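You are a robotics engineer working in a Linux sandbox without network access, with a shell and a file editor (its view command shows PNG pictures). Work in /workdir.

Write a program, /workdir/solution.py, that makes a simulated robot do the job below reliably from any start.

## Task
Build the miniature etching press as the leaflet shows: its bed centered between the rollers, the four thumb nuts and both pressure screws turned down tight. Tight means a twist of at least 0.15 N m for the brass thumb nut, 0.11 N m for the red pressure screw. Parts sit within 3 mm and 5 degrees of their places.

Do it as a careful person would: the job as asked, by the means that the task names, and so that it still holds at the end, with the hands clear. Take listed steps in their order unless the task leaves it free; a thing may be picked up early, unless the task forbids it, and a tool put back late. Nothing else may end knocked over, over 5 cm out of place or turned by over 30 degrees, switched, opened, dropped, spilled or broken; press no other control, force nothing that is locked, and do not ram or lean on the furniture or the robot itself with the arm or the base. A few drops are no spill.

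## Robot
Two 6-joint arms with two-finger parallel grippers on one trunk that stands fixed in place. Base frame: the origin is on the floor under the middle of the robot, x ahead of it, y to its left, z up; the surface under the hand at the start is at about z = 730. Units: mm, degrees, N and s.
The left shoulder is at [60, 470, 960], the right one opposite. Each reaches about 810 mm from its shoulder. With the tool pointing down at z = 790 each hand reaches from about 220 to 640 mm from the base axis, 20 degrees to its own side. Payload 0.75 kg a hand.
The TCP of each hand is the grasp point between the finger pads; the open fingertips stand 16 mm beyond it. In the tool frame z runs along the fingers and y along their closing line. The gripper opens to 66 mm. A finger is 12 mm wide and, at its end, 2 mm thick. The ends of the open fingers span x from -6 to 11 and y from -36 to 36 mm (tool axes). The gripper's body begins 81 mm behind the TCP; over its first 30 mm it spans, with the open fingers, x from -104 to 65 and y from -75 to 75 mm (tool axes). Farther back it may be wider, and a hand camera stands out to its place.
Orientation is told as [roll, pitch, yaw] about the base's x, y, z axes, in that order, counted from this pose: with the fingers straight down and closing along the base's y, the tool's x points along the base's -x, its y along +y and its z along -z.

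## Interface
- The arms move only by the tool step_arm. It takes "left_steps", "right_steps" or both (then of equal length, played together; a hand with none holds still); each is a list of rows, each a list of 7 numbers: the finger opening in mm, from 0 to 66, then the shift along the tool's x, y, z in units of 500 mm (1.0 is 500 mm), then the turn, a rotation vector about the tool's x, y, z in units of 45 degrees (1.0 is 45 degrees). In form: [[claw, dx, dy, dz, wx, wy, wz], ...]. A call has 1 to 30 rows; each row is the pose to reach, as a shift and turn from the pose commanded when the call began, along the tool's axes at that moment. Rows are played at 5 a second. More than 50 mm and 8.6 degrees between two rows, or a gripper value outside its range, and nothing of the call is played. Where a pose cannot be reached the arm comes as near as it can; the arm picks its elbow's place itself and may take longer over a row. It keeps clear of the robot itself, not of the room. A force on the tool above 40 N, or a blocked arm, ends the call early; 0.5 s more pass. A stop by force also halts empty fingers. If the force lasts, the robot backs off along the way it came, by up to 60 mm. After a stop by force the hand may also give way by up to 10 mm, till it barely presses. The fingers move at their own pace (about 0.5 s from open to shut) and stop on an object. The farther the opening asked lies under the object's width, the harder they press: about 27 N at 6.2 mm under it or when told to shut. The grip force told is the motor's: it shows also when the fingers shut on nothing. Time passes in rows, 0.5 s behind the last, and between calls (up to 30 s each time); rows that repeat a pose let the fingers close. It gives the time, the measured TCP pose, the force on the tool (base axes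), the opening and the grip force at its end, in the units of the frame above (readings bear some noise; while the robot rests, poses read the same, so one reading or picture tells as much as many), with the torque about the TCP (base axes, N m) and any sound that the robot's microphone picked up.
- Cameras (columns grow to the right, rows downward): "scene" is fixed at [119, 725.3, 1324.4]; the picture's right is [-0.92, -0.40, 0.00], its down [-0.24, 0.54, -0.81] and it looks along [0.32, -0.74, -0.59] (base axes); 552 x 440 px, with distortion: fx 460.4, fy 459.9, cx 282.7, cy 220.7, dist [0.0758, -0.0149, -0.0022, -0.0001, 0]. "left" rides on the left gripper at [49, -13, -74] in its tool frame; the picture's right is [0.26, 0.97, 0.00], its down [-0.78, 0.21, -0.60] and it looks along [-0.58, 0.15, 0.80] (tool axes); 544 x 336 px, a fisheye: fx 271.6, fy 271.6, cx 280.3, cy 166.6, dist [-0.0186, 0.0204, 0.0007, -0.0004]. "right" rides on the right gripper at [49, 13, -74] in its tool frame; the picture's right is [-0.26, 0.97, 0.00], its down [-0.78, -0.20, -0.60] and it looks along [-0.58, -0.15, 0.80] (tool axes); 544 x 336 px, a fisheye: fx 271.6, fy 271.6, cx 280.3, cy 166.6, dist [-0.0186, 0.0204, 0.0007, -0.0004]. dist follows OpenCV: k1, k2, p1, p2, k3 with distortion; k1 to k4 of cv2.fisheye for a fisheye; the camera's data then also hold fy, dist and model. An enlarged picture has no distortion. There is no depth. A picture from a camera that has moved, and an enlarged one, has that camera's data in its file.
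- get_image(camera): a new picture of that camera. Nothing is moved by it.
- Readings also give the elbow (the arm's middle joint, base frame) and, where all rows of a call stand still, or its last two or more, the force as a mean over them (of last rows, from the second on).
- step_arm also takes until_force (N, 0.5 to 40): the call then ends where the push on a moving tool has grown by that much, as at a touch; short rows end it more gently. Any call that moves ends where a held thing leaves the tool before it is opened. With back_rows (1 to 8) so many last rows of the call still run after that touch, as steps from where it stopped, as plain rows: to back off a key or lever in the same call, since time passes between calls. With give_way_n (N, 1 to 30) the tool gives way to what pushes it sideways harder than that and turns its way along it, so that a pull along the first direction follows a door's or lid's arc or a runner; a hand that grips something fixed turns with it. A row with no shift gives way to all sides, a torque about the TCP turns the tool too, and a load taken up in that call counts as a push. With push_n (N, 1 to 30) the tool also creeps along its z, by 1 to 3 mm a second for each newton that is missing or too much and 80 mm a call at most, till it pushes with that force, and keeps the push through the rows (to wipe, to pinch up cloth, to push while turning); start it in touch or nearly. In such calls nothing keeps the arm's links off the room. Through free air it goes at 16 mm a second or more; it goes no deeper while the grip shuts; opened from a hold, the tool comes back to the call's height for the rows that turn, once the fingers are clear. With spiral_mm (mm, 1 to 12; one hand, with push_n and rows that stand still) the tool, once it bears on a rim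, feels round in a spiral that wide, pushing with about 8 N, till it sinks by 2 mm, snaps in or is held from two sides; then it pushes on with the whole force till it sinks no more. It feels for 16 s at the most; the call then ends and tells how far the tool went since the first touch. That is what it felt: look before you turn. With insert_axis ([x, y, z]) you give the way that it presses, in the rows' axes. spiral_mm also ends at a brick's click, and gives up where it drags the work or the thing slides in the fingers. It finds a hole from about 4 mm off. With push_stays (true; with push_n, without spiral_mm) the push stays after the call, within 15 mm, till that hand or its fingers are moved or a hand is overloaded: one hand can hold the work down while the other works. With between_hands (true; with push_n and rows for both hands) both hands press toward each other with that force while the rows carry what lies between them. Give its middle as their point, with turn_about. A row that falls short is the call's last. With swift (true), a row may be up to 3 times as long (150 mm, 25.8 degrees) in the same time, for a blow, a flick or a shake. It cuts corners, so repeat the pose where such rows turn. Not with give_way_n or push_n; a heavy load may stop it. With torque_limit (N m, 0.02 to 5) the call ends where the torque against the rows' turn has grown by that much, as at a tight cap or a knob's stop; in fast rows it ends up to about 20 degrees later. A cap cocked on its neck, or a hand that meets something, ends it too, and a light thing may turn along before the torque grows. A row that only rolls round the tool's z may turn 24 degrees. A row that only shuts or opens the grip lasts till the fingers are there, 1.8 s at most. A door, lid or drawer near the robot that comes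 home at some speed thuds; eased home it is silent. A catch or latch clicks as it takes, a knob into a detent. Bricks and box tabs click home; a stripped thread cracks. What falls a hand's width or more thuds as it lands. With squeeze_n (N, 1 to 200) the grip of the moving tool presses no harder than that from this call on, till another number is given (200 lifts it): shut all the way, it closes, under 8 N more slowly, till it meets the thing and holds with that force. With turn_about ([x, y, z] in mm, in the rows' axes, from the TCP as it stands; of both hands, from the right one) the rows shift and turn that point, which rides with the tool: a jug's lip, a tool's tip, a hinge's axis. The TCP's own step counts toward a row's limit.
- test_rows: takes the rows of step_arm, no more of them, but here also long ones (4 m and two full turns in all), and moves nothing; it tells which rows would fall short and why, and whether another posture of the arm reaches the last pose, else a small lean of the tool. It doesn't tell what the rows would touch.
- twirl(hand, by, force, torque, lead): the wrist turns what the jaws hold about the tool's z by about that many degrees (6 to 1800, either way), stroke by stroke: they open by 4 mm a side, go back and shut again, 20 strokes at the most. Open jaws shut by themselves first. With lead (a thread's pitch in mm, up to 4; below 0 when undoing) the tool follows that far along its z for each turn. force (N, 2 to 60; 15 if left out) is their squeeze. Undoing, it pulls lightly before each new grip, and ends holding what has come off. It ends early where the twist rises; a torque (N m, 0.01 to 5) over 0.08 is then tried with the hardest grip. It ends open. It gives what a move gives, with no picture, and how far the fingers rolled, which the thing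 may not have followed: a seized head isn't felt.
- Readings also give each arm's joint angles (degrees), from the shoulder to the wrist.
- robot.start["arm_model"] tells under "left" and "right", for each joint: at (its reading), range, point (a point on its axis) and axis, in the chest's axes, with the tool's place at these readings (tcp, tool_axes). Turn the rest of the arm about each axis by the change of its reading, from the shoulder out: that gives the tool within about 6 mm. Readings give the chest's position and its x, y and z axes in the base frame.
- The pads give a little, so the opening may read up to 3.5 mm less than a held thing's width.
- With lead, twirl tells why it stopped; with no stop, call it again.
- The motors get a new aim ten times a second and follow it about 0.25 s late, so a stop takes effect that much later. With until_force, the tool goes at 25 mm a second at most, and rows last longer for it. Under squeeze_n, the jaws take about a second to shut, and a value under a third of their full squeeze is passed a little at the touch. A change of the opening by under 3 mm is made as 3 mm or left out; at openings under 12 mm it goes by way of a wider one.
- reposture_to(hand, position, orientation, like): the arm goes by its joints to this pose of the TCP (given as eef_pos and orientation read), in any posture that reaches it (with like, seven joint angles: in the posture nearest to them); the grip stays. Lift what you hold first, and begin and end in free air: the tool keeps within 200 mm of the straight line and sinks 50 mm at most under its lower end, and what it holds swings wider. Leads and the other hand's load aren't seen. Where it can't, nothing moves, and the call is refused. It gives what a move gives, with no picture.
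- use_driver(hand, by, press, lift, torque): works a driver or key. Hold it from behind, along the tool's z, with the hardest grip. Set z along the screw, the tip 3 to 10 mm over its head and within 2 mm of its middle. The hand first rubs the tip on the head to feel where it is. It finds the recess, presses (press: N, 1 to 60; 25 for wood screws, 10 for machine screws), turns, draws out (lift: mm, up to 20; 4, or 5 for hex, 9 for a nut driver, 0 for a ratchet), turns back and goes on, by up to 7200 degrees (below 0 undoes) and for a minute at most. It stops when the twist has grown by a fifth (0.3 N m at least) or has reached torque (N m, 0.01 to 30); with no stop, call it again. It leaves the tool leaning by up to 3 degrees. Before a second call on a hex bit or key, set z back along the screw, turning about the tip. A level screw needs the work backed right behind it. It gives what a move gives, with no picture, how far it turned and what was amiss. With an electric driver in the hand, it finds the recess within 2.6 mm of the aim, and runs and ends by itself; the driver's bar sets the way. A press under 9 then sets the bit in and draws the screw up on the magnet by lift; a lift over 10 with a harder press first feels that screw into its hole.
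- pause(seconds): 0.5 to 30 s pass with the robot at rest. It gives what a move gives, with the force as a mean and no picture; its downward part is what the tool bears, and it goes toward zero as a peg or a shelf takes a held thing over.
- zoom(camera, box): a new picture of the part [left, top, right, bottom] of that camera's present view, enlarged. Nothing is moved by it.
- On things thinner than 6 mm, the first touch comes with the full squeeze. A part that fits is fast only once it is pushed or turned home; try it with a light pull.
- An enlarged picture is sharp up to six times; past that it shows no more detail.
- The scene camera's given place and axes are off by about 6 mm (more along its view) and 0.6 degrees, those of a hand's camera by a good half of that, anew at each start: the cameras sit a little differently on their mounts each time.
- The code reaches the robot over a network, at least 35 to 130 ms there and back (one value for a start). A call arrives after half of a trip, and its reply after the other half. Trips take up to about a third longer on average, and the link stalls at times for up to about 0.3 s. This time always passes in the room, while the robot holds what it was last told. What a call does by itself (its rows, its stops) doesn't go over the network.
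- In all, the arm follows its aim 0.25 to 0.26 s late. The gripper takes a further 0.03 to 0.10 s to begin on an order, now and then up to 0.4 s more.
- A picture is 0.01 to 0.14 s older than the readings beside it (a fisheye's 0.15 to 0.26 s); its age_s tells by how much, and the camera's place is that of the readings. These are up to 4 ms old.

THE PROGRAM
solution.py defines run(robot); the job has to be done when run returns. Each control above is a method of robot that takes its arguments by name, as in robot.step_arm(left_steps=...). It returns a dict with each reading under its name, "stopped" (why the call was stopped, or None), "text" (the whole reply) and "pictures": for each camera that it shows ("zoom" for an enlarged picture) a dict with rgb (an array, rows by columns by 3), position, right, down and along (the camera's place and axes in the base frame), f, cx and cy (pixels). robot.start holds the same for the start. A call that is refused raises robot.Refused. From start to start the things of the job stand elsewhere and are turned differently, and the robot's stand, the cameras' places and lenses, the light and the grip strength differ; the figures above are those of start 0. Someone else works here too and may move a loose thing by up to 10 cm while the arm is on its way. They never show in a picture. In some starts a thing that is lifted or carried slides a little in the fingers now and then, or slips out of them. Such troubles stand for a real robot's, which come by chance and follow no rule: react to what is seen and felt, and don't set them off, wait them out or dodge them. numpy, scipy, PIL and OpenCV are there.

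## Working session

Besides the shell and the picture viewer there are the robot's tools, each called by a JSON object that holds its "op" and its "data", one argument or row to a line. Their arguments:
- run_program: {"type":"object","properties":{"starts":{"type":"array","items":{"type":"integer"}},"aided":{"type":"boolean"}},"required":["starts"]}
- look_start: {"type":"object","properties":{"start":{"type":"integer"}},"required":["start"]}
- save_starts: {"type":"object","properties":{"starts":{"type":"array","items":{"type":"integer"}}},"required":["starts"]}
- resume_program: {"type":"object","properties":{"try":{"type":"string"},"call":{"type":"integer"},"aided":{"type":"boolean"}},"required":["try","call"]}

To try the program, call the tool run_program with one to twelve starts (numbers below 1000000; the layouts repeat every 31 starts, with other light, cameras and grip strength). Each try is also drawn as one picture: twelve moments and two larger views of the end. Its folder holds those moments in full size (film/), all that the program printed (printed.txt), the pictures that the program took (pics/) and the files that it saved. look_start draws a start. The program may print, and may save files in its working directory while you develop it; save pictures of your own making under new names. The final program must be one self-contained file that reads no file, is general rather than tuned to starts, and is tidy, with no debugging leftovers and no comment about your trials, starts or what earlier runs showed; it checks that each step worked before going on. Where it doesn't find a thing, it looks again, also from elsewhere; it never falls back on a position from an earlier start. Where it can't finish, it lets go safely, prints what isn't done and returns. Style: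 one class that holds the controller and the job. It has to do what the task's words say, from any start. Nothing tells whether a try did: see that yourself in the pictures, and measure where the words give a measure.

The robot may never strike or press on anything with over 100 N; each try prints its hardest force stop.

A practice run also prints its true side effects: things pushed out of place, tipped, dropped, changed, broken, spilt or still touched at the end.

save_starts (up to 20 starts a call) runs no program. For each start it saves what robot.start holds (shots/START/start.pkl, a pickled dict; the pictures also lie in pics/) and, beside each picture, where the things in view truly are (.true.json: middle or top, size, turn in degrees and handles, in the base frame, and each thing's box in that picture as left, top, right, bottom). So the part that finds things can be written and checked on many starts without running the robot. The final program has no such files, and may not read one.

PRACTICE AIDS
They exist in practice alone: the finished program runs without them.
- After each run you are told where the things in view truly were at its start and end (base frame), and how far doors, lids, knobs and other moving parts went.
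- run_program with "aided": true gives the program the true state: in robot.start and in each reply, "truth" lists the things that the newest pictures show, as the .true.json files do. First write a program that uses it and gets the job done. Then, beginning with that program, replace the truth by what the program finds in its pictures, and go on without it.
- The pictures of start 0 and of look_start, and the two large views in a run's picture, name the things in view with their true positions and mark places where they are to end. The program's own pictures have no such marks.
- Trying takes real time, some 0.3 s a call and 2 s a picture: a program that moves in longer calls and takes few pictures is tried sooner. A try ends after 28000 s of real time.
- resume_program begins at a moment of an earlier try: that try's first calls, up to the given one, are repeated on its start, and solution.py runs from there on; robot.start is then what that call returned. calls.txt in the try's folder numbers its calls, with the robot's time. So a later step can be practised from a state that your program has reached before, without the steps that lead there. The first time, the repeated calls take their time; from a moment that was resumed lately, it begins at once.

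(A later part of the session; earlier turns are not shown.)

View /workdir/runs/066_start205/film.png

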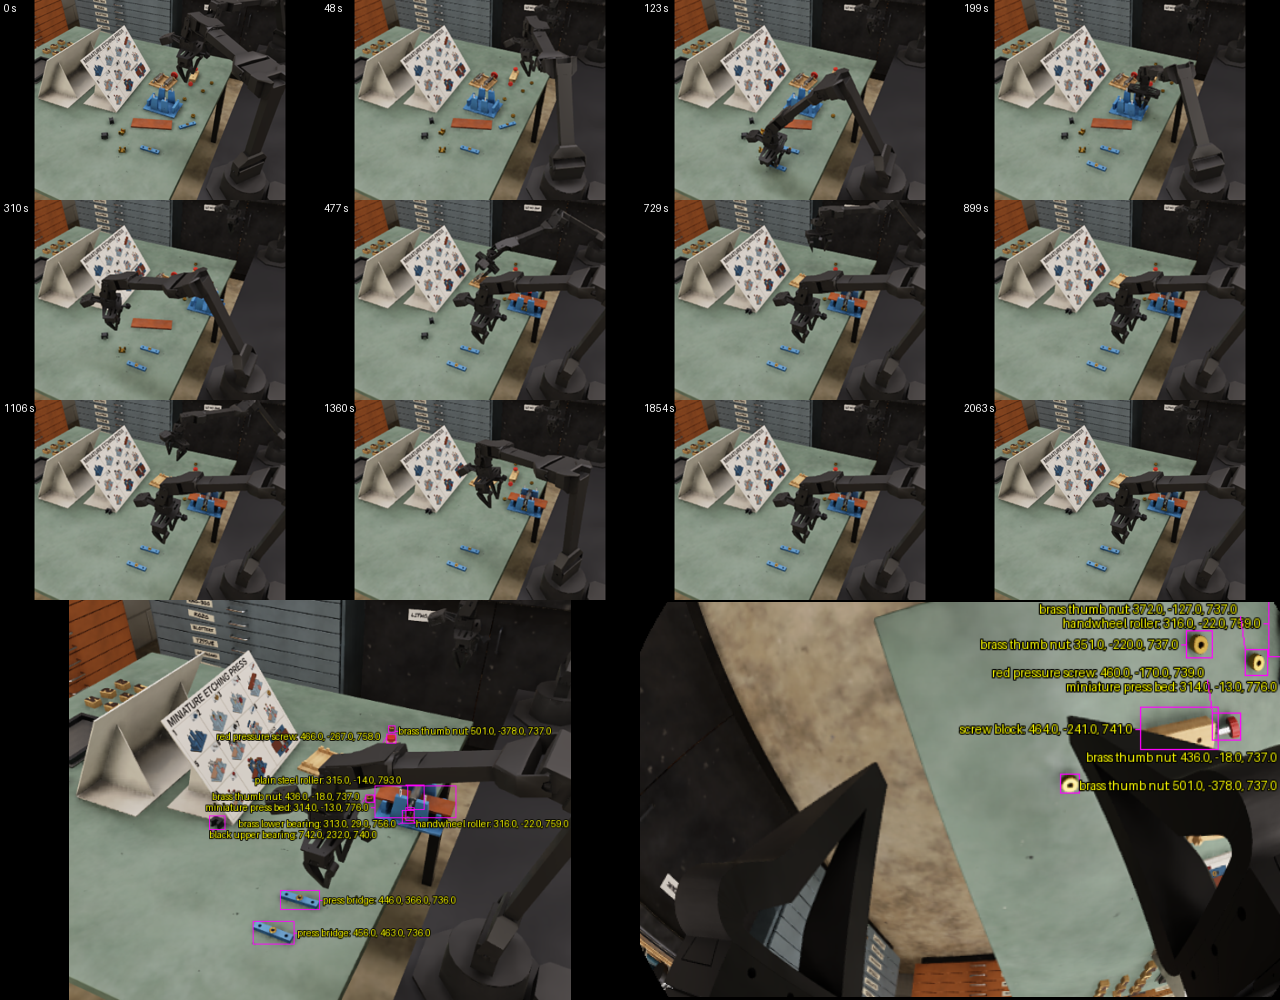

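```bash
cd /workdir; grep -c . runs/066_start205/calls.txt; grep -v -E "^[0-9]+ [0-9.]+ s [a-z_]+$" runs/066_start20[56]/calls.txt | head; grep get_image runs/066_start205/calls.txt | awk '{printf "%s(%s) ", $1, $2}' | cut -c1-1500; echo; grep get_image runs/066_start206/calls.txt | awk '{printf "%s(%s) ", $1, $2}' | cut -c1-2500; cat dev/pc.py
```

```text
2001
8(7.9) 9(8.0) 20(18.8) 28(26.8) 39(36.5) 44(42.9) 53(53.1) 63(63.4) 66(65.6) 75(76.3) 79(79.4) 88(90.1) 91(92.3) 97(100.4) 122(135.2) 150(174.7) 188(224.4) 215(265.0) 250(313.3) 286(360.6) 327(422.6) 361(469.4) 403(521.0) 438(565.2) 484(623.0) 500(644.1) 504(647.8) 508(652.2) 511(654.7) 514(657.4) 517(660.1) 520(662.3) 525(668.7) 528(671.0) 531(673.3) 534(675.5) 540(682.2) 543(684.8) 546(687.5) 549(689.7) 554(696.3) 557(698.7) 560(701.0) 563(703.1) 568(709.7) 572(713.3) 576(716.9) 579(719.0) 584(725.6) 587(727.9) 590(730.1) 593(732.4) 607(746.7) 612(751.6) 616(756.2) 619(758.8) 622(761.5) 625(764.1) 628(766.4) 633(772.8) 636(775.1) 639(777.4) 642(779.6) 648(786.4) 651(788.9) 654(791.7) 657(793.9) 662(800.4) 665(803.0) 668(805.3) 671(807.4) 676(813.9) 680(817.5) 684(821.0) 687(823.1) 692(829.8) 695(832.0) 698(834.2) 701(836.6) 712(848.3) 717(853.2) 721(857.7) 724(860.3) 727(863.0) 730(865.6) 733(867.9) 738(874.3) 741(876.7) 744(879.0) 747(881.1) 753(888.0) 756(890.5) 759(893.3) 762(895.5) 767(902.0) 770(904.5) 773(906.8) 776(909.0) 781(915.5) 785(919.2) 789(922.8) 792(925.0) 797(931.6) 800(933.9) 803(936.1) 806(938.4) 817(949.9) 825(954.5) 831(959.2) 834(961.4) 840(968.5) 844(971.6) 857(980.7) 861(983.5) 867(990.2) 871(993.7) 874(996.5) 877(998.7) 882(1005.2) 885(1007.7) 888(1010.0) 891(1012.1) 896(1018.6) 900(1022.2) 904(1025.7) 907(1027.9) 912(1034.5) 915(1036.8) 918(1039.0) 921(1041.2) 926(1047.8) 930(1051.5) 934(1055.9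) 937(1058.4) 940(1061.1) 943(1063.8) 946(1066.0) 951(1

8(7.8) 9(7.9) 20(18.5) 28(26.9) 39(37.7) 44(44.2) 50(50.7) 61(62.3) 64(64.6) 75(76.7) 81(81.7) 88(86.8) 91(89.1) 96(96.7) 132(147.9) 141(162.5) 168(198.9) 172(202.6) 175(206.4) 180(212.8) 183(215.6) 186(218.5) 189(220.9) 194(227.8) 197(230.3) 200(232.8) 203(235.1) 208(241.3) 211(244.1) 214(247.1) 217(249.5) 222(256.2) 225(258.9) 228(261.6) 231(264.0) 236(270.7) 239(273.7) 242(276.8) 245(279.1) 250(285.8) 253(288.1) 256(290.5) 259(292.7) 262(296.4) 265(299.3) 268(303.1) 273(309.5) 276(312.3) 279(315.3) 282(317.6) 287(324.5) 290(327.0) 293(329.5) 296(331.8) 301(338.0) 304(340.8) 307(343.8) 310(346.2) 315(352.9) 318(355.6) 321(358.3) 324(360.6) 329(367.4) 332(370.3) 335(373.4) 338(375.7) 343(382.4) 346(384.8) 349(387.1) 352(389.4) 357(397.1) 384(436.6) 388(440.2) 391(444.0) 396(450.3) 399(453.1) 402(456.1) 405(458.5) 410(465.4) 413(467.9) 416(470.4) 419(472.6) 424(478.9) 427(481.6) 430(484.6) 433(486.9) 438(493.8) 441(496.5) 444(499.1) 447(501.3) 452(508.1) 455(511.0) 458(514.0) 461(516.4) 466(523.0) 469(525.4) 472(527.7) 475(529.9) 481(540.8) 524(601.9) 561(652.8) 635(768.5) 669(818.3) 707(876.4) 760(949.2) 785(986.1) 825(1038.0) 854(1075.0) 897(1127.2) 900(1130.1) 903(1133.9) 909(1141.2) 912(1144.0) 915(1147.0) 918(1149.3) 923(1156.2) 926(1158.7) 930(1162.3) 933(1164.6) 939(1171.5) 942(1174.2) 945(1177.2) 948(1179.5) 953(1186.2) 958(1191.6) 1008(1294.9) 1037(1334.8) 1069(1379.7) 1093(1422.3) 1139(1509.2) 1142(1512.1) 1145(1515.9) 1152(1524.0) 1155(1526.8) 1158(1529.7) 1161(1532.1) 1166(1538.9) 1169(1541.4) 1172(1543.9) 1175(1546.2) 1180(1552.4) 1183(1555.0) 1186(1558.0) 1189(1560.5) 1194(1567.2) 1197(1570.0) 1200(1572.6) 1203(1574.8) 1208(1581.6) 1211(1584.5) 1214(1587.5) 1217(1589.9) 1222(1596.6) 1225(1598.9) 1229(1601.8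) 1232(1604.1) 1240(1613.3) 1249(1627.8) 1253(1632.0) 1256(1635.8) 1261(1642.3) 1264(1645.1) 1267(1648.3) 1270(1650.6) 1275(1657.5) 1278(1660.0) 1281(1662.5) 1284(1664.8) 1289(1671.0) 1292(1673.7) 1295(1676.7) 1298(1679.0) 1303(1685.9) 1306(1688.7) 1309(1691.2) 1312(1693.5) 1317(1700.2) 1320(1703.2) 1323(1706.3) 1326(1708.6) 1331(1715.3) 1334(1717.7) 1337(1720.0) 1340(1722.2) 1348(1731.4) 1364(1754.9) 1368(1759.0) 1372(1763.7) 1377(1770.3) 1380(1773.1) 1383(1776.0) 1386(1778.5) 1391(1785.3) 1394(1787.8) 1397(1790.4) 1400(1792.6) 1405(1798.8) 1408(1801.5) 1411(1804.5) 1414(1806.9) 1419(1813.5) 1422(1816.3) 1425(1818.8) 1428(1821.1) 1433(1827.8) 1436(1830.8) 1439(1833.8) 1442(1836.1) 1447(1842.9) 1450(1845.2) 1453(1847.5) 1456(1849.7) 1464(18
# montage of an unaided run's pictures by call number: pc.py RUN cols scale n,n,a-b
import sys,glob,os,cv2,numpy as np
d=glob.glob('/workdir/runs/%s*'%sys.argv[1])[0]
calls=[(int(l.split()[0]),l.split()[3]) for l in open(d+'/calls.txt') if len(l.split())>3]
pics=sorted((p for p in glob.glob(d+'/pics/*.png') if not os.path.basename(p).startswith('000_')),key=lambda p:int(os.path.basename(p).split('_')[0]))
idx={n:p for n,p in zip([n for n,c in calls if c in('zoom','get_image')],pics)}
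want=[]
for w in sys.argv[4].split(','):
    a,_,b=w.partition('-'); want+=[n for n in range(int(a),int(b or a)+1) if n in idx]
sc=float(sys.argv[3]); cols=int(sys.argv[2]); ims=[]
H=544 if any('zoom' in idx[n] for n in want) else 336
for n in want:
    im=cv2.imread(idx[n]); c=np.zeros((H,544,3),np.uint8); c[:im.shape[0],:im.shape[1]]=im[:H,:544]
    c=cv2.resize(c,None,fx=sc,fy=sc,interpolation=cv2.INTER_AREA); cv2.putText(c,'%d %s'%(n,idx[n].split('_')[-1][0]),(3,16),0,.55,(0,255,255),2); ims.append(c)
while len(ims)%cols: ims.append(ims[0]*0)
cv2.imwrite('/workdir/pics/a.png',np.vstack([np.hstack(ims[i:i+cols]) for i in range(0,len(ims),cols)]))
```

View /workdir/runs/066_start206/film.png

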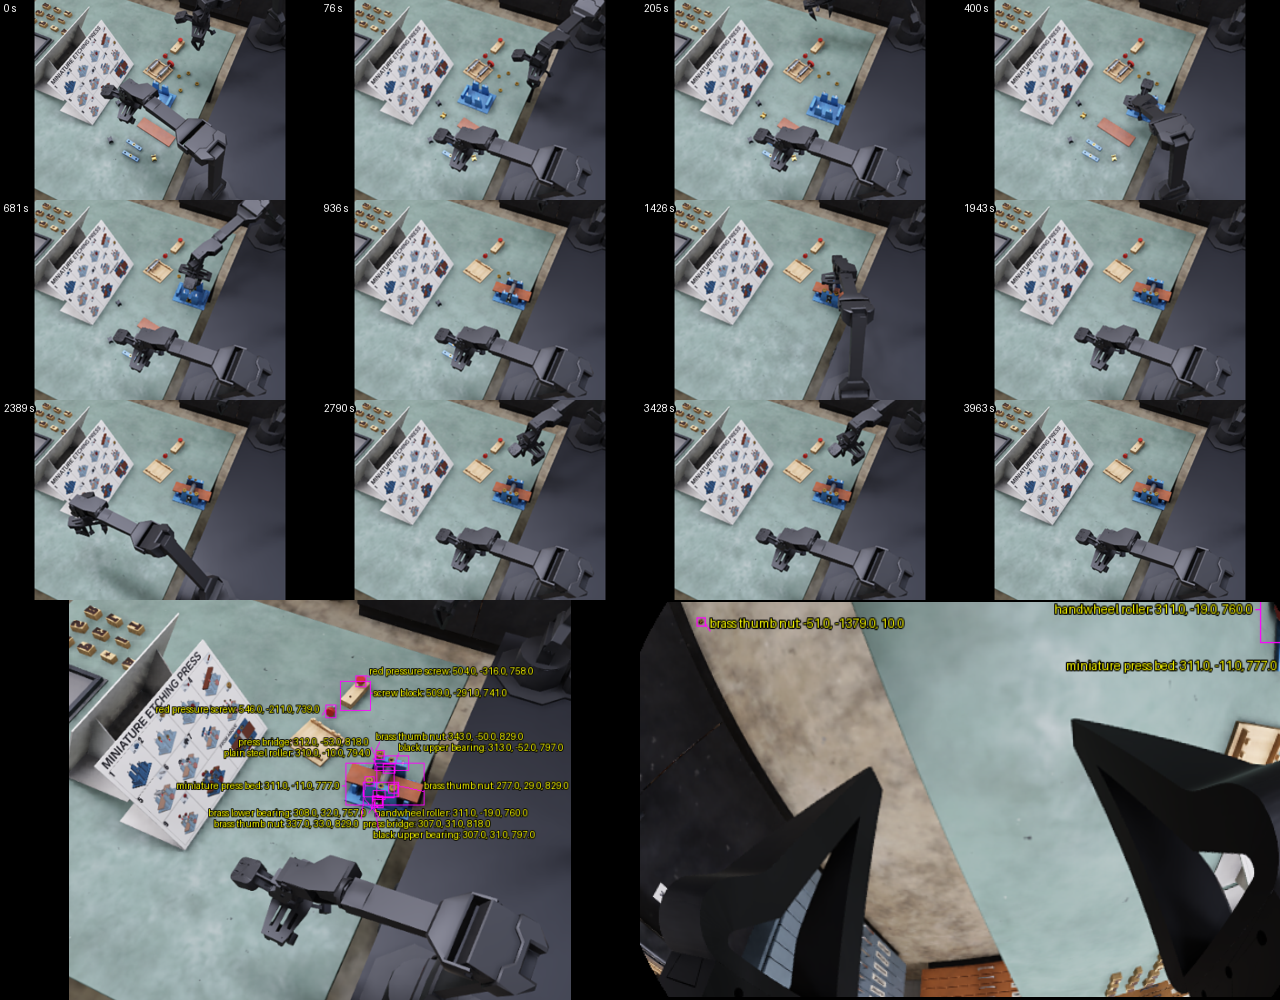

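```bash
cd /workdir; sed -n 490,500p runs/066_start205/calls.txt | tr '\n' ';'; echo; sed -n 155,168p runs/066_start206/calls.txt | tr '\n' ';'; echo; python3 dev/pc.py 066_start205 3 .75 500,504,508; cat dev/x24.py; cat dev/harness.py; sed -n 1,75p src/b_shape.py
```

```text
490 633.3 s step_arm;491 635.5 s step_arm;492 635.5 s zoom;493 637.3 s step_arm;494 637.9 s reposture_to;495 638.9 s step_arm;496 639.6 s step_arm;497 641.9 s reposture_to;498 642.9 s step_arm;499 644.1 s step_arm;500 644.1 s get_image;
155 184.1 s step_arm;156 185.4 s step_arm;157 186.8 s reposture_to;158 187.8 s step_arm;159 189.7 s reposture_to;160 190.7 s step_arm;161 191.7 s step_arm;162 191.8 s zoom;163 194.0 s reposture_to;164 195.0 s step_arm;165 196.7 s reposture_to;166 197.7 s step_arm;167 198.9 s step_arm;168 198.9 s get_image;
class Slippy(Dev):
    def take(s, plan):
        super().take(plan); a=plan.arm; k=plan.thing.kind.name
        if k in s.todrop:
            s.todrop.remove(k); h=s.rng.uniform(10,75); s.note(s.n,'#### DROP',k,h); print(s.n,'DROP',k,round(h+36))
            s.glide(a,[s.drawn_in(a,shift(z=h)@s.tool(a))],30,0)
            try: s.set_opening(a,min(a.span+4,66))
            except RuntimeError: pass
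            s.set_opening(a,0); s.mark('dropped')
            raise RuntimeError('slip')
def run(robot):
    s=Slippy(robot); s.rng=np.random.default_rng(int(robot.start['left_eef_pos'][0]*10))
    s.todrop=[k.name for k in (WHEEL,ROLLER,BED,SCREW)]
    try: s.build()
    finally: s.save()


# ================================================================ DEV
import pickle, time
np.set_printoptions(precision=2, suppress=True, linewidth=220)
_polish = polish
def polish(view, *a):
    global LAST
    LAST = view, _polish(view, *a); return LAST[1]
class Dev(PressBuilder):
    def __init__(s, robot, path=None):
        if path: s.robot = robot; s.reading = robot.start; s.restore('/workdir/runs/%s.pkl' % path)
        else: super().__init__(robot); s.log = []; s.n = 0
        s.rec('start', {}, robot.start)
    def rec(s, name, kw, r):
        d = {k: v for k, v in r.items() if k != 'pictures'}
        d['pics'] = {c: {**{k: v for k, v in p.items() if k != 'rgb'}, 'png': cv2.imencode('.png', np.ascontiguousarray(p['rgb'][:, :, ::-1]))[1]} for c, p in (r.get('pictures') or {}).items()}
        s.log.append((s.n, name, kw, d, dict(belief=s.belief.copy(), arms={a.name: dict(eye=a.eye, command=a.command, droop=a.droop.copy(), grip=a.grip) for a in s.arms})))
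    def call(s, control, **kw):
        t = time.time(); r = super().call(control, **kw); s.n += 1; s.rec(control, kw, r); s.log[-1][3]['real'] = time.time() - t
        if r.get('truth') is not None:
            tr = r['truth']; s.truth = {'all': sum(tr.values(), []) if isinstance(tr, dict) else tr}
        if r.get('stopped') and 'torque_limit' not in kw: print(s.n, 'STOP', control, r['stopped']); s.note(s.n, 'STOP', r['stopped'])
        for l in r['text'].split('\n'):
            if re.search('sound|heard|thud|crack|click', l): s.note(s.n, 'SOUND', l)
        return r
    def save(s): pickle.dump(s.log, open('log.pkl', 'wb'))
    def show(s, a, tag=''):
        L = s.reading; h = a.name
        print(s.n, tag, 't', L['t'], 'tool', s.tool(a)[:3, 3], 'dq', s.read_joints(a) - inverse(a.side, a.command), 'F', L[h + '_ft_force'], 'w', L[h + '_gripper_width'], L[h + '_gripper_force'])
    def draw(s, view, items, text=''):
        im = (255 * (view.rgb / 255.) ** .75).astype(np.uint8)
        for k, (shape, pose, bl) in enumerate(items):
            p, _, _ = visible(view, shape, pose, bl, 4)
            if len(p):
                for u in project(view, apply(pose, p)): cv2.circle(im, (int(u[0] * 16), int(u[1] * 16)), 12, [(255, 0, 0), (255, 255, 0), (255, 0, 255)][k % 3], -1, cv2.LINE_AA, 4)
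        cv2.putText(im, text, (4, 20), 0, .65, (0, 0, 0), 4); cv2.putText(im, text, (4, 20), 0, .65, (255, 255, 0), 1)
        cv2.imwrite('v%04d.jpg' % s.n, im[:, :, ::-1])
    def identify(s, arm, patch, kinds):
        s.tried = []; n = len(s.things); super().identify(arm, patch, kinds); res = [r for r in s.tried if hasattr(r[0], 'inside')]; s.tried = None
        if res:
            found, thing, view = max(res, key=lambda r: (any(r[1] is t for t in s.things), r[0].good * r[0].score * r[0].inside))
            t = '%s%s s%.2f n%d b%.2f i%.2f t%.2f w%.2f' % ('+' if s.knows(thing) else '-', thing.kind.name[:9], found.score, len(found.points), found.bare, found.inside, found.tint, found.whole)
            s.note(s.n, 'id', t, thing.pose[:3, 3]); s.draw(view, [(thing.shape, found.pose, s.blockers(arm, thing))], t)
    def absorb(s, arm, found, thing):
        old = s.camera(arm) @ found.pose
        c = super().absorb(arm, found, thing)
        s.note(s.n, 'absorb' if c < 14 else 'JUMP', arm.name, thing.kind.name, 'score %.2f chi %.1f' % (found.score, c), 'inn', untwist(inv(thing.pose) @ old), s.belief[arm.slots], s.belief[12:] if thing is s.frame else '')
        s.log[-1][4].setdefault('fits', []).append((arm.name, thing.kind.name, found.pose, found.information, found.score, s.read_joints(arm)))
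        return c
    def note(s, *a):
        with open('notes.txt', 'a') as f: print(*a, file=f)
    def see_held(s, arm, *a):
        old = arm.grip; r = super().see_held(arm, *a); view, found = LAST
        t = 'held %s s%.2f n%d' % (arm.held.kind.name[:9], found.score, len(found.points))
        s.note(s.n, t, 'change', untwist(inv(old) @ arm.eye @ found.pose), 'pos', (arm.eye @ found.pose)[:3, 3], 'w', s.width(arm))
        s.draw(view, [(arm.held.kind.shape, found.pose, s.blockers(arm, arm.held))], t); return r
    def recognise(s, arm, view, thing, poses, doubt, tilt=2.):
        f = super().recognise(arm, view, thing, poses, doubt, tilt)
        if getattr(s, 'quiet', 0): return f
        if getattr(s, 'tried', None) is not None: s.tried.append((f, thing, view))
        if f.score and (thing.host or any(thing is t for t in s.things)):
            t = '%s s%.2f n%d t%.2f b%.2f' % (thing.kind.name, f.score, len(f.points), f.tint, f.bare)
            if (f.good or s.knows(thing)) and (getattr(s, 'drawn', (0, 0))[0] != s.n or f.score > s.drawn[1]): s.drawn = s.n, f.score; s.draw(view, [(thing.shape, f.pose, s.blockers(arm, thing))], t)
            if thing.host is not s.frame and (f.good or s.knows(thing)): s.note(s.n, 'see' if f.good else 'NOT SEEN', t, untwist(inv(poses[0]) @ s.camera(arm) @ f.pose))
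        return f
    def lies_otherwise(s, *a):
        s.quiet = True; r = super().lies_otherwise(*a); s.quiet = False
        if r: s.note(s.n, 'LIES OTHERWISE', a[2].kind.name)
        return r
    def hop(s, arm, pose, *a, **k):
        super().hop(arm, pose, *a, **k)
        s.note(s.n, 'hop err', (s.tool(arm) - pose)[:3, 3], untwist(inv(pose) @ s.tool(arm))[3:], 'droop', arm.droop)
    def sink(s, arm, depth, *a):
        p = s.tool(arm); r = super().sink(arm, depth, *a)
        s.note(s.n, 'sink %.1f short %.1f' % (depth, r), 'moved', (s.tool(arm) - p)[:3, 3], 'F', s.reading[arm.name + '_ft_force']); return r
    def take(s, plan):
        s.note(s.n, '-- take', plan.arm.name, plan.thing.kind.name, plan.thing.pose[:3, 3], 'cost %.1f' % plan.cost, 'tilt %.0f' % angle(-(plan.thing.pose @ plan.tool)[:3, 2], UP), 't', s.reading['t']); super().take(plan)
    def put_aside(s, arm):
        s.note(s.n, '-- aside', arm.held.kind.name); super().put_aside(arm); s.note(s.n, 'put at', arm.goal[:3, 3])
    def move_frame(s, way):
        s.note(s.n, '-- move frame', way); super().move_frame(way); s.note(s.n, 'frame at', s.belief[12:])
    def insert(s, arm, host, seat):
        s.note(s.n, '-- insert', arm.name, seat.kind.name, seat.pose[:3, 3], 't', s.reading['t']); super().insert(arm, host, seat); s.note(s.n, 'inserted', s.miss(arm, host, seat))
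    def peek(s, arm, host):
        s.note(s.n, '-- peek', host.kind.name); return super().peek(arm, host)
    def failed(s, error):
        import traceback
        s.note(s.n, '!!!! FAILED', repr(error), 't', s.reading['t'], [f.name for f in traceback.extract_tb(error.__traceback__)][1:]); return error
    def persist(s, step, *a, **k):
        def watched(*b):
            try: return step(*b)
            except (RuntimeError, ValueError, s.robot.Refused) as e: s.failed(e); raise
        r = super().persist(watched, *a, **k); s.mark(step.__name__ + ' ' + (a[0].kind.name if a and hasattr(a[0], 'kind') else '')); return r
    def roll(s, arm, deg, *a, **k):
        r = super().roll(arm, deg, *a, **k); R = s.reading; h = arm.name
        s.note(s.n, 'roll %.0f op %.0f' % (deg, arm.opening), a, k.get('torque_limit', ''), 't %.0f' % R['t'], 'tip', apply(inv(s.frame.pose) @ s.tool(arm), [0, 0, 16]), 'left %.0f' % s.roll_left(arm), 'F', R[h + '_ft_force'], 'Mz', R[h + '_moment'][2], 'w', R[h + '_gripper_width'], R[h + '_gripper_force'], R['stopped'] or '')
        return r
    def rise(s, arm, h, *a):
        p = s.tool(arm); super().rise(arm, h, *a); out = unit([*wrist(arm.side, p)[:2], 0]); d = (s.tool(arm) - p)[:3, 3]
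        s.note(s.n, 'rise %.0f' % h, np.array([d @ out, d @ np.cross(UP, out), d[2]]))
    def see_seated(s, arm, thing, doubt, *a):
        r = super().see_seated(arm, thing, doubt, *a)
        if thing.host is s.frame: s.note(s.n, 'see_seated', r, 's%.2f' % (s.drawn[1] if getattr(s, 'drawn', (0,))[0] == s.n else 0), thing.kind.name, thing.seat[:3, 3], 'tilt %.1f' % angle(thing.seat[:3, 2], UP))
        return r
    def verdict(s, arm, thing, seat, turns):
        r = super().verdict(arm, thing, seat, turns)
        s.note(s.n, 'seated', r, seat.kind.name, (thing.seat - seat.pose)[:3, 3], '%.1f' % difference(seat.kind, thing.seat, seat.pose)[1], 'TRUE', s.truth_of(thing)); return r
    def truth_of(s, thing):
        T = getattr(s, 'truth', {}); fr = [t for t in T.get('all', []) if 'frame' in t['name']]
        if not fr: return ''
        F = shift(*fr[0]['centre'][:2], TABLE) @ rot('z', fr[0]['yaw'] + 90); word = thing.kind.name.split()[0] if thing.kind.name.split()[0] not in ('thumb', 'pressure') else thing.kind.name.split()[1]
        c = [apply(inv(F), t['centre']) for t in T['all'] if word in t['name'] and 'block' not in t['name']]
        return min(c, key=lambda p: norm(p - thing.seat[:3, 3])).round(1) if c else ''
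    def slide(s, thing, seat):
        s.note(s.n, '-- slide', thing.kind.name, (thing.seat - seat.pose)[:3, 3]); return super().slide(thing, seat)
    def press_home(s, thing):
        s.note(s.n, '-- press', thing.kind.name, thing.seat[:3, 3]); return super().press_home(thing)
    def let_go(s, arm):
        k = arm.held.kind.name; p = s.tool(arm); n = s.n; super().let_go(arm); h = arm.name + '_eef_pos'; P = [np.array(e[3][h]) for e in s.log[-5:] if h in e[3]]
        s.note(s.n, 'let go', k, *np.diff(P, axis=0))
    def tighten(s, arm, thing, opening):
        kind = thing.kind; s.tw = []; r = super().tighten(arm, thing, opening)
        s.note(s.n, 'tighten', r, kind.name, opening, 'idle', np.array(s.tw[:3]), np.array(s.tw[3:]) - np.mean(s.tw[:3])); return r
    def twist_by(s, arm, degrees):
        r = super().twist_by(arm, degrees); s.tw.append(r); return r
    def mark(s, name):
        state = {k: v for k, v in s.__dict__.items() if k not in ('robot', 'log', 'reading')}
        class Pk(pickle.Pickler):
            def persistent_id(self, o): return IDS.get(id(o))
        with open('state_%d.pkl' % s.n, 'wb') as f: Pk(f).dump(state)
        s.note(s.n, '==== MARK', name, 't', s.reading['t'])
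    def restore(s, path):
        class Un(pickle.Unpickler):
            def persistent_load(self, k): return NAMED[k]
        s.__dict__.update(Un(open(path, 'rb')).load()); s.log = []
        for a in s.arms: vars(a).setdefault('balks', 0)
NAMED = {k.name: k for k in KINDS}; NAMED.update({'seat%d' % i: t for i, t in enumerate(LAID + SCREWED + HOLES)}); IDS = {id(v): k for k, v in NAMED.items()}

# ---------------------------------------------------------------- shapes made of convex pieces

def piece(corners=None, lines=(), rings=(), rods=()):
    hulls = [] if corners is None else [np.asarray(corners, float)]
    return Record(hulls=hulls, solids=[np.unique(ConvexHull(h).equations.round(5), axis=0) for h in hulls],
                  lines=list(lines), rings=list(rings), rods=list(rods))


def join(*pieces):
    shape = Record(**{key: sum((getattr(p, key) for p in pieces), []) for key in ('hulls', 'solids', 'lines', 'rings', 'rods')})
    shape.corners, shape.samples = np.concatenate(shape.hulls), {}
    shape.radius = np.linalg.norm(shape.corners, axis=1).max()
    return shape


def loft(a, b):
    """The solid between two outlines with matching corners."""
    a, b = np.array(a, float), np.array(b, float)
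    return piece(np.r_[a, b], [line for i in range(len(a)) for line in ((a[i], a[i - 1]), (b[i], b[i - 1]), (a[i], b[i]))])


def prism(outline, y0, y1):
    return loft(*([(x, y, z) for x, z in outline] for y in (y0, y1)))


def block(x0, x1, y0, y1, z0, z1):
    return prism([(x0, z0), (x1, z0), (x1, z1), (x0, z1)], y0, y1)


def circle(centre, axis, radius):
    u = unit(np.cross(axis, [1, .1, .2])) * radius
    return np.array(centre, float), u, np.cross(unit(axis), u)


def ring(centre, radius):
    return piece(rings=[circle(centre, UP, radius)])


def rod(a, b, radius, rims=(0, 1)):
    a, b = np.array(a, float), np.array(b, float)
    _, u, v = circle(a, b - a, radius)
    t = np.arange(16)[:, None] * np.pi / 8
    rim = np.cos(t) * u + np.sin(t) * v
    return piece(np.r_[a + rim, b + rim], rings=[((a, b)[i], u, v) for i in rims], rods=[(a, b, radius)])


def spaced(a, b, step):
    n = int(norm(b - a) / step + .5)
    return a + (b - a) * ((np.arange(n) + .75) / (n + .5))[:, None]


def edges(shape, step, eye=None):
    """Points on a shape's edges, and on the outlines of its rods as seen from eye, with their directions."""
    if step not in shape.samples:
        points = [spaced(a, b, step) for a, b in shape.lines]
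        ways = [np.tile(unit(b - a), (len(p), 1)) for p, (a, b) in zip(points, shape.lines)]
        for centre, u, v in shape.rings:
            n = max(10, int(2 * np.pi * norm(u) / step))
            t = np.arange(n)[:, None] * 2 * np.pi / n
            points.append(centre + np.cos(t) * u + np.sin(t) * v)
            ways.append(unit(np.cos(t) * v - np.sin(t) * u))
        shape.samples[step] = np.concatenate(points), np.concatenate(ways)
    points, ways = ([part] for part in shape.samples[step])
    for a, b, radius in shape.rods if eye is not None else ():
        axis, spine = unit(b - a), spaced(a, b, step)
        out = eye - a - axis * ((eye - a) @ axis)
        c = min(radius / (norm(out) + 1e-9), 1.)
        for s in (-1, 1):
            points.append(spine + radius * (c * unit(out) + s * np.sqrt(1 - c * c) * np.cross(axis, unit(out))))
            ways.append(np.tile(axis, (len(spine), 1)))
    return np.concatenate(points), np.concatenate(ways)


def hides(shape, points, eye, grow):
```

View /workdir/pics/a.png

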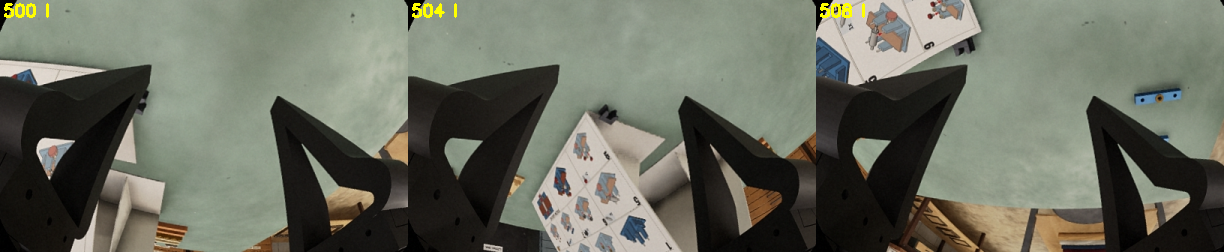

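```bash
cd /workdir; sed -n 75,150p src/b_shape.py; cat dev/offmc.py; cat dev/ed.py; cat dev/nt.sh
```

```text
def hides(shape, points, eye, grow):
    """Which of the points the shape, grown by so much, hides from eye (all in its own axes)."""
    hidden = np.zeros(len(points), bool)
    for planes in shape.solids:
        near = points @ planes[:, :3].T + planes[:, 3] - grow
        slope = planes[:, :3] @ eye + planes[:, 3] - grow - near
        cut = -near / np.where(np.abs(slope) < 1e-9, 1e-9, slope)
        hidden |= np.where(slope < 0, cut, 0).max(1) < np.where(slope >= 0, cut, 1).min(1)
    return hidden


def gap(a, pose_a, b, pose_b, enough=25.):
    """About how much room there is between two shapes; below zero they overlap."""
    room = enough
    for first, second, into in ((a, b, inv(pose_b) @ pose_a), (b, a, inv(pose_a) @ pose_b)):
        points = apply(into, np.r_[first.corners, edges(first, 4.)[0]])
        points = points[((points > second.corners.min(0) - room) & (points < second.corners.max(0) + room)).all(1)]
        for planes in second.solids if len(points) else ():
            room = min(room, (points @ planes[:, :3].T + planes[:, 3]).max(1).min())
    return room


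CRADLE, BLOCK_TOP = 25., 22.


def frame_shape():
    pieces = [block(-85, 85, -60, 60, 0, 9.5)]
    for y in (-1, 1):
        pieces.append(block(-10.6, 10.6, y * 36.2, y * 48, 9.5, 17.9))
        for x in (-1, 1):
            pieces += [prism([(x * 10.6, 9.5), (x * 48, 9.5), (x * 40, 82.2), (x * 10.6, 82.2)], y * 36.2, y * 48),
                       rod((x * 30, y * 42, 82.2), (x * 30, y * 42, 103), 2.9, rims=(0,)), ring((x * 30, y * 42, 104), 2.2),
                       block(x * 62.9, x * 73.6, y * 29.5, y * 35.7, 9.5, 47.2)]
    return join(*pieces, *(block(x * 62.2, x * 74, -29.5, 29.5, 9.5, 43.2) for x in (-1, 1)))


def bearing_shape(half, floor, throat, mouth, flare, up):
    """A flanged U whose mouth points along up * z; floor and flare are heights from its back."""
    back, top = -up * half, up * half
    pieces = []
    for y0, y1, x in ((-9.5, -6.5, 13.9), (6.5, 9.5, 13.9), (-6.5, 6.5, 10.)):
        pieces.append(block(-x, x, y0, y1, back, back + up * floor))
        pieces += [prism([(s * throat, back + up * floor), (s * x, back + up * floor), (s * x, top), (s * mouth, top),
                          (s * throat, back + up * flare)], y0, y1) for s in (-1, 1)]
    return join(*pieces)


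def bridge_shape():
    return join(block(-42, 42, -8, 8, -5, 4.9), rod((0, 0, 4.9), (0, 0, 8.1), 6.8), ring((0, 0, 8.1), 2.75),
                ring((0, 0, 8.1), 4.05), *(ring((x, 0, z), 3.43) for x in (-30, 0, 30) for z in (-5, 4.9)))


def nut_shape():
    return join(rod((0, 0, -7), (0, 0, -2), 4.12, rims=(0,)), rod((0, 0, -6.2), (0, 0, -3.7), 6.5), rod((0, 0, -2.1), (0, 0, 6.2), 10.),
                *(ring((0, 0, z), radius) for z, radius in ((7, 9.2), (7, 4.12), (6.2, 3.3), (-6.2, 3.3), (-7, 5.7))))


def screw_shape():
    return join(rod((0, 0, -22), (0, 0, -6), 3., rims=(0,)), rod((0, 0, -6), (0, 0, 12), 6., rims=(0,)),
                rod((0, 0, 12), (0, 0, 21.1), 13.), ring((0, 0, 22), 12.13))


def roller_shape(wheel, pose=np.eye(4)):
    rods = [(-31, 31, 13., (0, 1)), (31, 53.7, 4.95, (1,)), (-31, -62 if wheel else -53.7, 4.95, (1,))]
    rods += [(-62, -73.8, 21.2, (0, 1))] * wheel
    return join(*(rod(*apply(pose, [(0, start, 0), (0, end, 0)]), radius, rims) for start, end, radius, rims in rods))


def finger_point(x, up, side, opening, outer):
    return np.array([x, side * (opening / 2 + (min(1.6 + .44 * up, 16 + .12 * up) if outer else .05 + .095 * up)), 16 - up])


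def finger_outline(up, back, front, side, opening):
    return [finger_point(x, up, side, opening, outer) for x, outer in ((back, 0), (front, 0), (front, 1), (back, 1))]


# Monte Carlo of the planner: layouts x joint errors x frame turns x moved / tumbled parts.  usage: offmc.py mode seed0 seed1
import sys; sys.argv,args=sys.argv[:1],sys.argv[1:]
from offplan import *
import glob,os
LAY=sorted(int(os.path.basename(p)) for p in glob.glob('/workdir/shots/*'))[:30]
class MC(Off):
    def put_aside(s,arm):
        t=arm.held; g=s.place_aside(arm); arm.held=None
        tilt=angle(g[:3,2],UP)
        if t.kind is BRIDGE and (abs(tilt-42)<3 or abs(tilt-130)<3):
            r=t.kind.rests[0 if tilt<60 else 1]
            g=min((shift(*g[:2,3],TABLE)@rot('z',a)@r@k for a in range(0,360,5) for k in HALF_TURN),key=lambda p:norm(untwist(inv(p)@g)[3:]))
        elif t.kind is SCREW and abs(tilt-100)<3: g=shift(*g[:2,3],TABLE)@rot('z',heading(g[:2,2])+90)@SCREW.rests[1]
        elif not any(angle(g[2,:3],(r@k)[2,:3])<1 for r,k in product(t.kind.rests,t.kind.alike)): raise RuntimeError('no steady place')
        t.pose=g; s.out.append('A(%d,%d,%d t%d)'%(*g[:3,3],tilt))
    def move_frame(s,way):
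        super().move_frame(way)
        s.belief[12:]+=s.rng.normal(size=3)*([2,3,1.5] if way[0] else [5,2,2])+([0,0,1.5] if way[0] else [3,0,1]); s.settle()
    def inspect(s,t): pass
    def draw_rest(s,r):
        if s.rest_drawn or s.plan_relay(r).cost<np.inf: return
        p=s.plan_in_place(r.host,REST.grasps); s.rest_drawn=True; r.host.pose=shift(*-30*unit((r.host.pose[:3,3]-shoulder(p.arm.side))[:2]))@r.host.pose; s.settle(); s.out.append('DRAWREST')
    def lay(s,seat):
        if s.mode!='plain' and s.rng.random()<.25: s.disturb(seat.kind)
        if seat.kind in (NUT,SCREW):
            reach, side = min((wrist_reach(s.frame.pose, seat, side), side) for side in (1, -1))
            if reach > REACH - 2: s.draw_near(side)
        super().lay(seat)
        if seat.kind in (NUT,SCREW):
            t=[t for t in s.things if t.kind is seat.kind and t.host is s.frame and norm((t.seat-seat.pose)[:2,3])<3][0]
            p=s.plan_in_place(t,t.kind.grasps[:1]); t.seat=seat.pose; s.settle()
            if p.arm is s.left: s.out.append('Lturn')
        else:
            for t in s.things:
                if t.kind is seat.kind and t.host is s.frame and norm((t.seat-seat.pose)[:2,3])<3: t.seat=nearest_alike(t.kind,seat.pose,t.seat)
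            s.settle()
    def disturb(s,kind):
        if kind in (WHEEL,ROLLER) and s.mode=='move': return
        t=s.loose(kind)[s.rng.integers(len(s.loose(kind)))]
        for _ in range(200):
            i=s.rng.integers(len(kind.rests)) if s.mode=='drop' else 0
            if kind is SCREW: i=max(i,1)
            p=shift(*t.pose[:2,3]+unit(s.rng.normal(size=2))*s.rng.uniform(10,100),TABLE)@rot('z',s.rng.uniform(0,360))@kind.rests[i]
            c=cells_of(apply(p,kind.shape.corners))
            if (c>=0).all() and (c<MAP_SIZE).all() and s.bare[c[:,0],c[:,1]].all() and all(gap(kind.shape,p,o.kind.shape,o.pose,20)>(3 if s.mode=='drop' else 10) for o in s.things if o is not t):
                t.pose=p; t.host=None; s.out.append('<%s r%d (%d,%d)>'%(kind.name,i,*p[:2,3])); return
def trial(mode,seed):
    k=LAY[seed%len(LAY)]; s=world(k); s.__class__=MC; s.mode=mode; s.rest_drawn=False; s.rng=np.random.default_rng(seed)
    B=np.load('/workdir/dev/beliefs.npy'); s.belief[:12]=1.15*np.array([B[s.rng.integers(len(B)),j%6] for j in range(12)])
    if mode=='shift':
        s.mode='plain'; f=s.middle.copy()
        for _ in range(50):
            d=np.array([s.rng.choice([415,465,515,565]),s.rng.choice([-120,-70,-20,30,80,130])])-f
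            P=np.array([t.pose[:2,3]+d for t in s.things if t is not s.frame])
            far=np.minimum(*[np.linalg.norm(P-shoulder(q)[:2],axis=1) for q in (1,-1)]).max()
            if d.any() and P[:,0].min()>205 and far<740: break
        else: d=np.zeros(2)
        for t in s.things: t.pose=shift(*d)@t.pose
        s.belief[12:14]+=d; s.settle(); s.middle=f=f+d; s.out.append('@%s'%f)
        X,Y=np.mgrid[:MAP_SIZE[0],:MAP_SIZE[1]]*CELL+MAP_CORNER[:,None,None]
        s.bare=(X>f[0]-248)&(X<f[0]+230)&(abs(Y-f[1])<520)
    def go(f,*a):
        for n in range(3):
            try: return f(*a)
            except RuntimeError as e: err=e; s.out.append('(%s)'%e)
        raise err
    try:
        go(s.place_frame)
        for seat in LAID+SCREWED: go(s.lay,seat)
    except RuntimeError as e: s.out.append('!!!! %s'%e)
    return k,s
if __name__=='__main__':
    for seed in range(int(args[1]),int(args[2])):
        t=time.time(); k,s=trial(args[0],seed)
        print(seed,'L%d'%k,'%.0fs'%(time.time()-t),s.belief[12:],(lambda o: o if len(o)<1100 else o[:700]+' ... '+o[-300:])(' '.join(s.out)),flush=True)
def edit(p,*pairs):
    p='/workdir/'+p; s=open(p).read()
    for a,b in pairs:
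        if isinstance(a,tuple):
            i=s.index(a[0]); j=s.index(a[1],i) if a[1] else len(s); s=s[:i]+b+s[j:]
        else:
            assert a in s,(p,a); s=s.replace(a,b)
    open(p,'w').write(s)
#!/bin/sh
# notes of run $1 between calls $2 and $3 (brief unless $4)
awk -v a=$2 -v b=$3 '{n=($1+0>0)?$1+0:n} n>=a&&n<=b' runs/$1/notes.txt | if [ -z "$4" ]; then grep -v "absorb\|roll -"; else cat; fi | sed 's/np.float64//g; s/  */ /g' | cut -c1-${W:-190}
```

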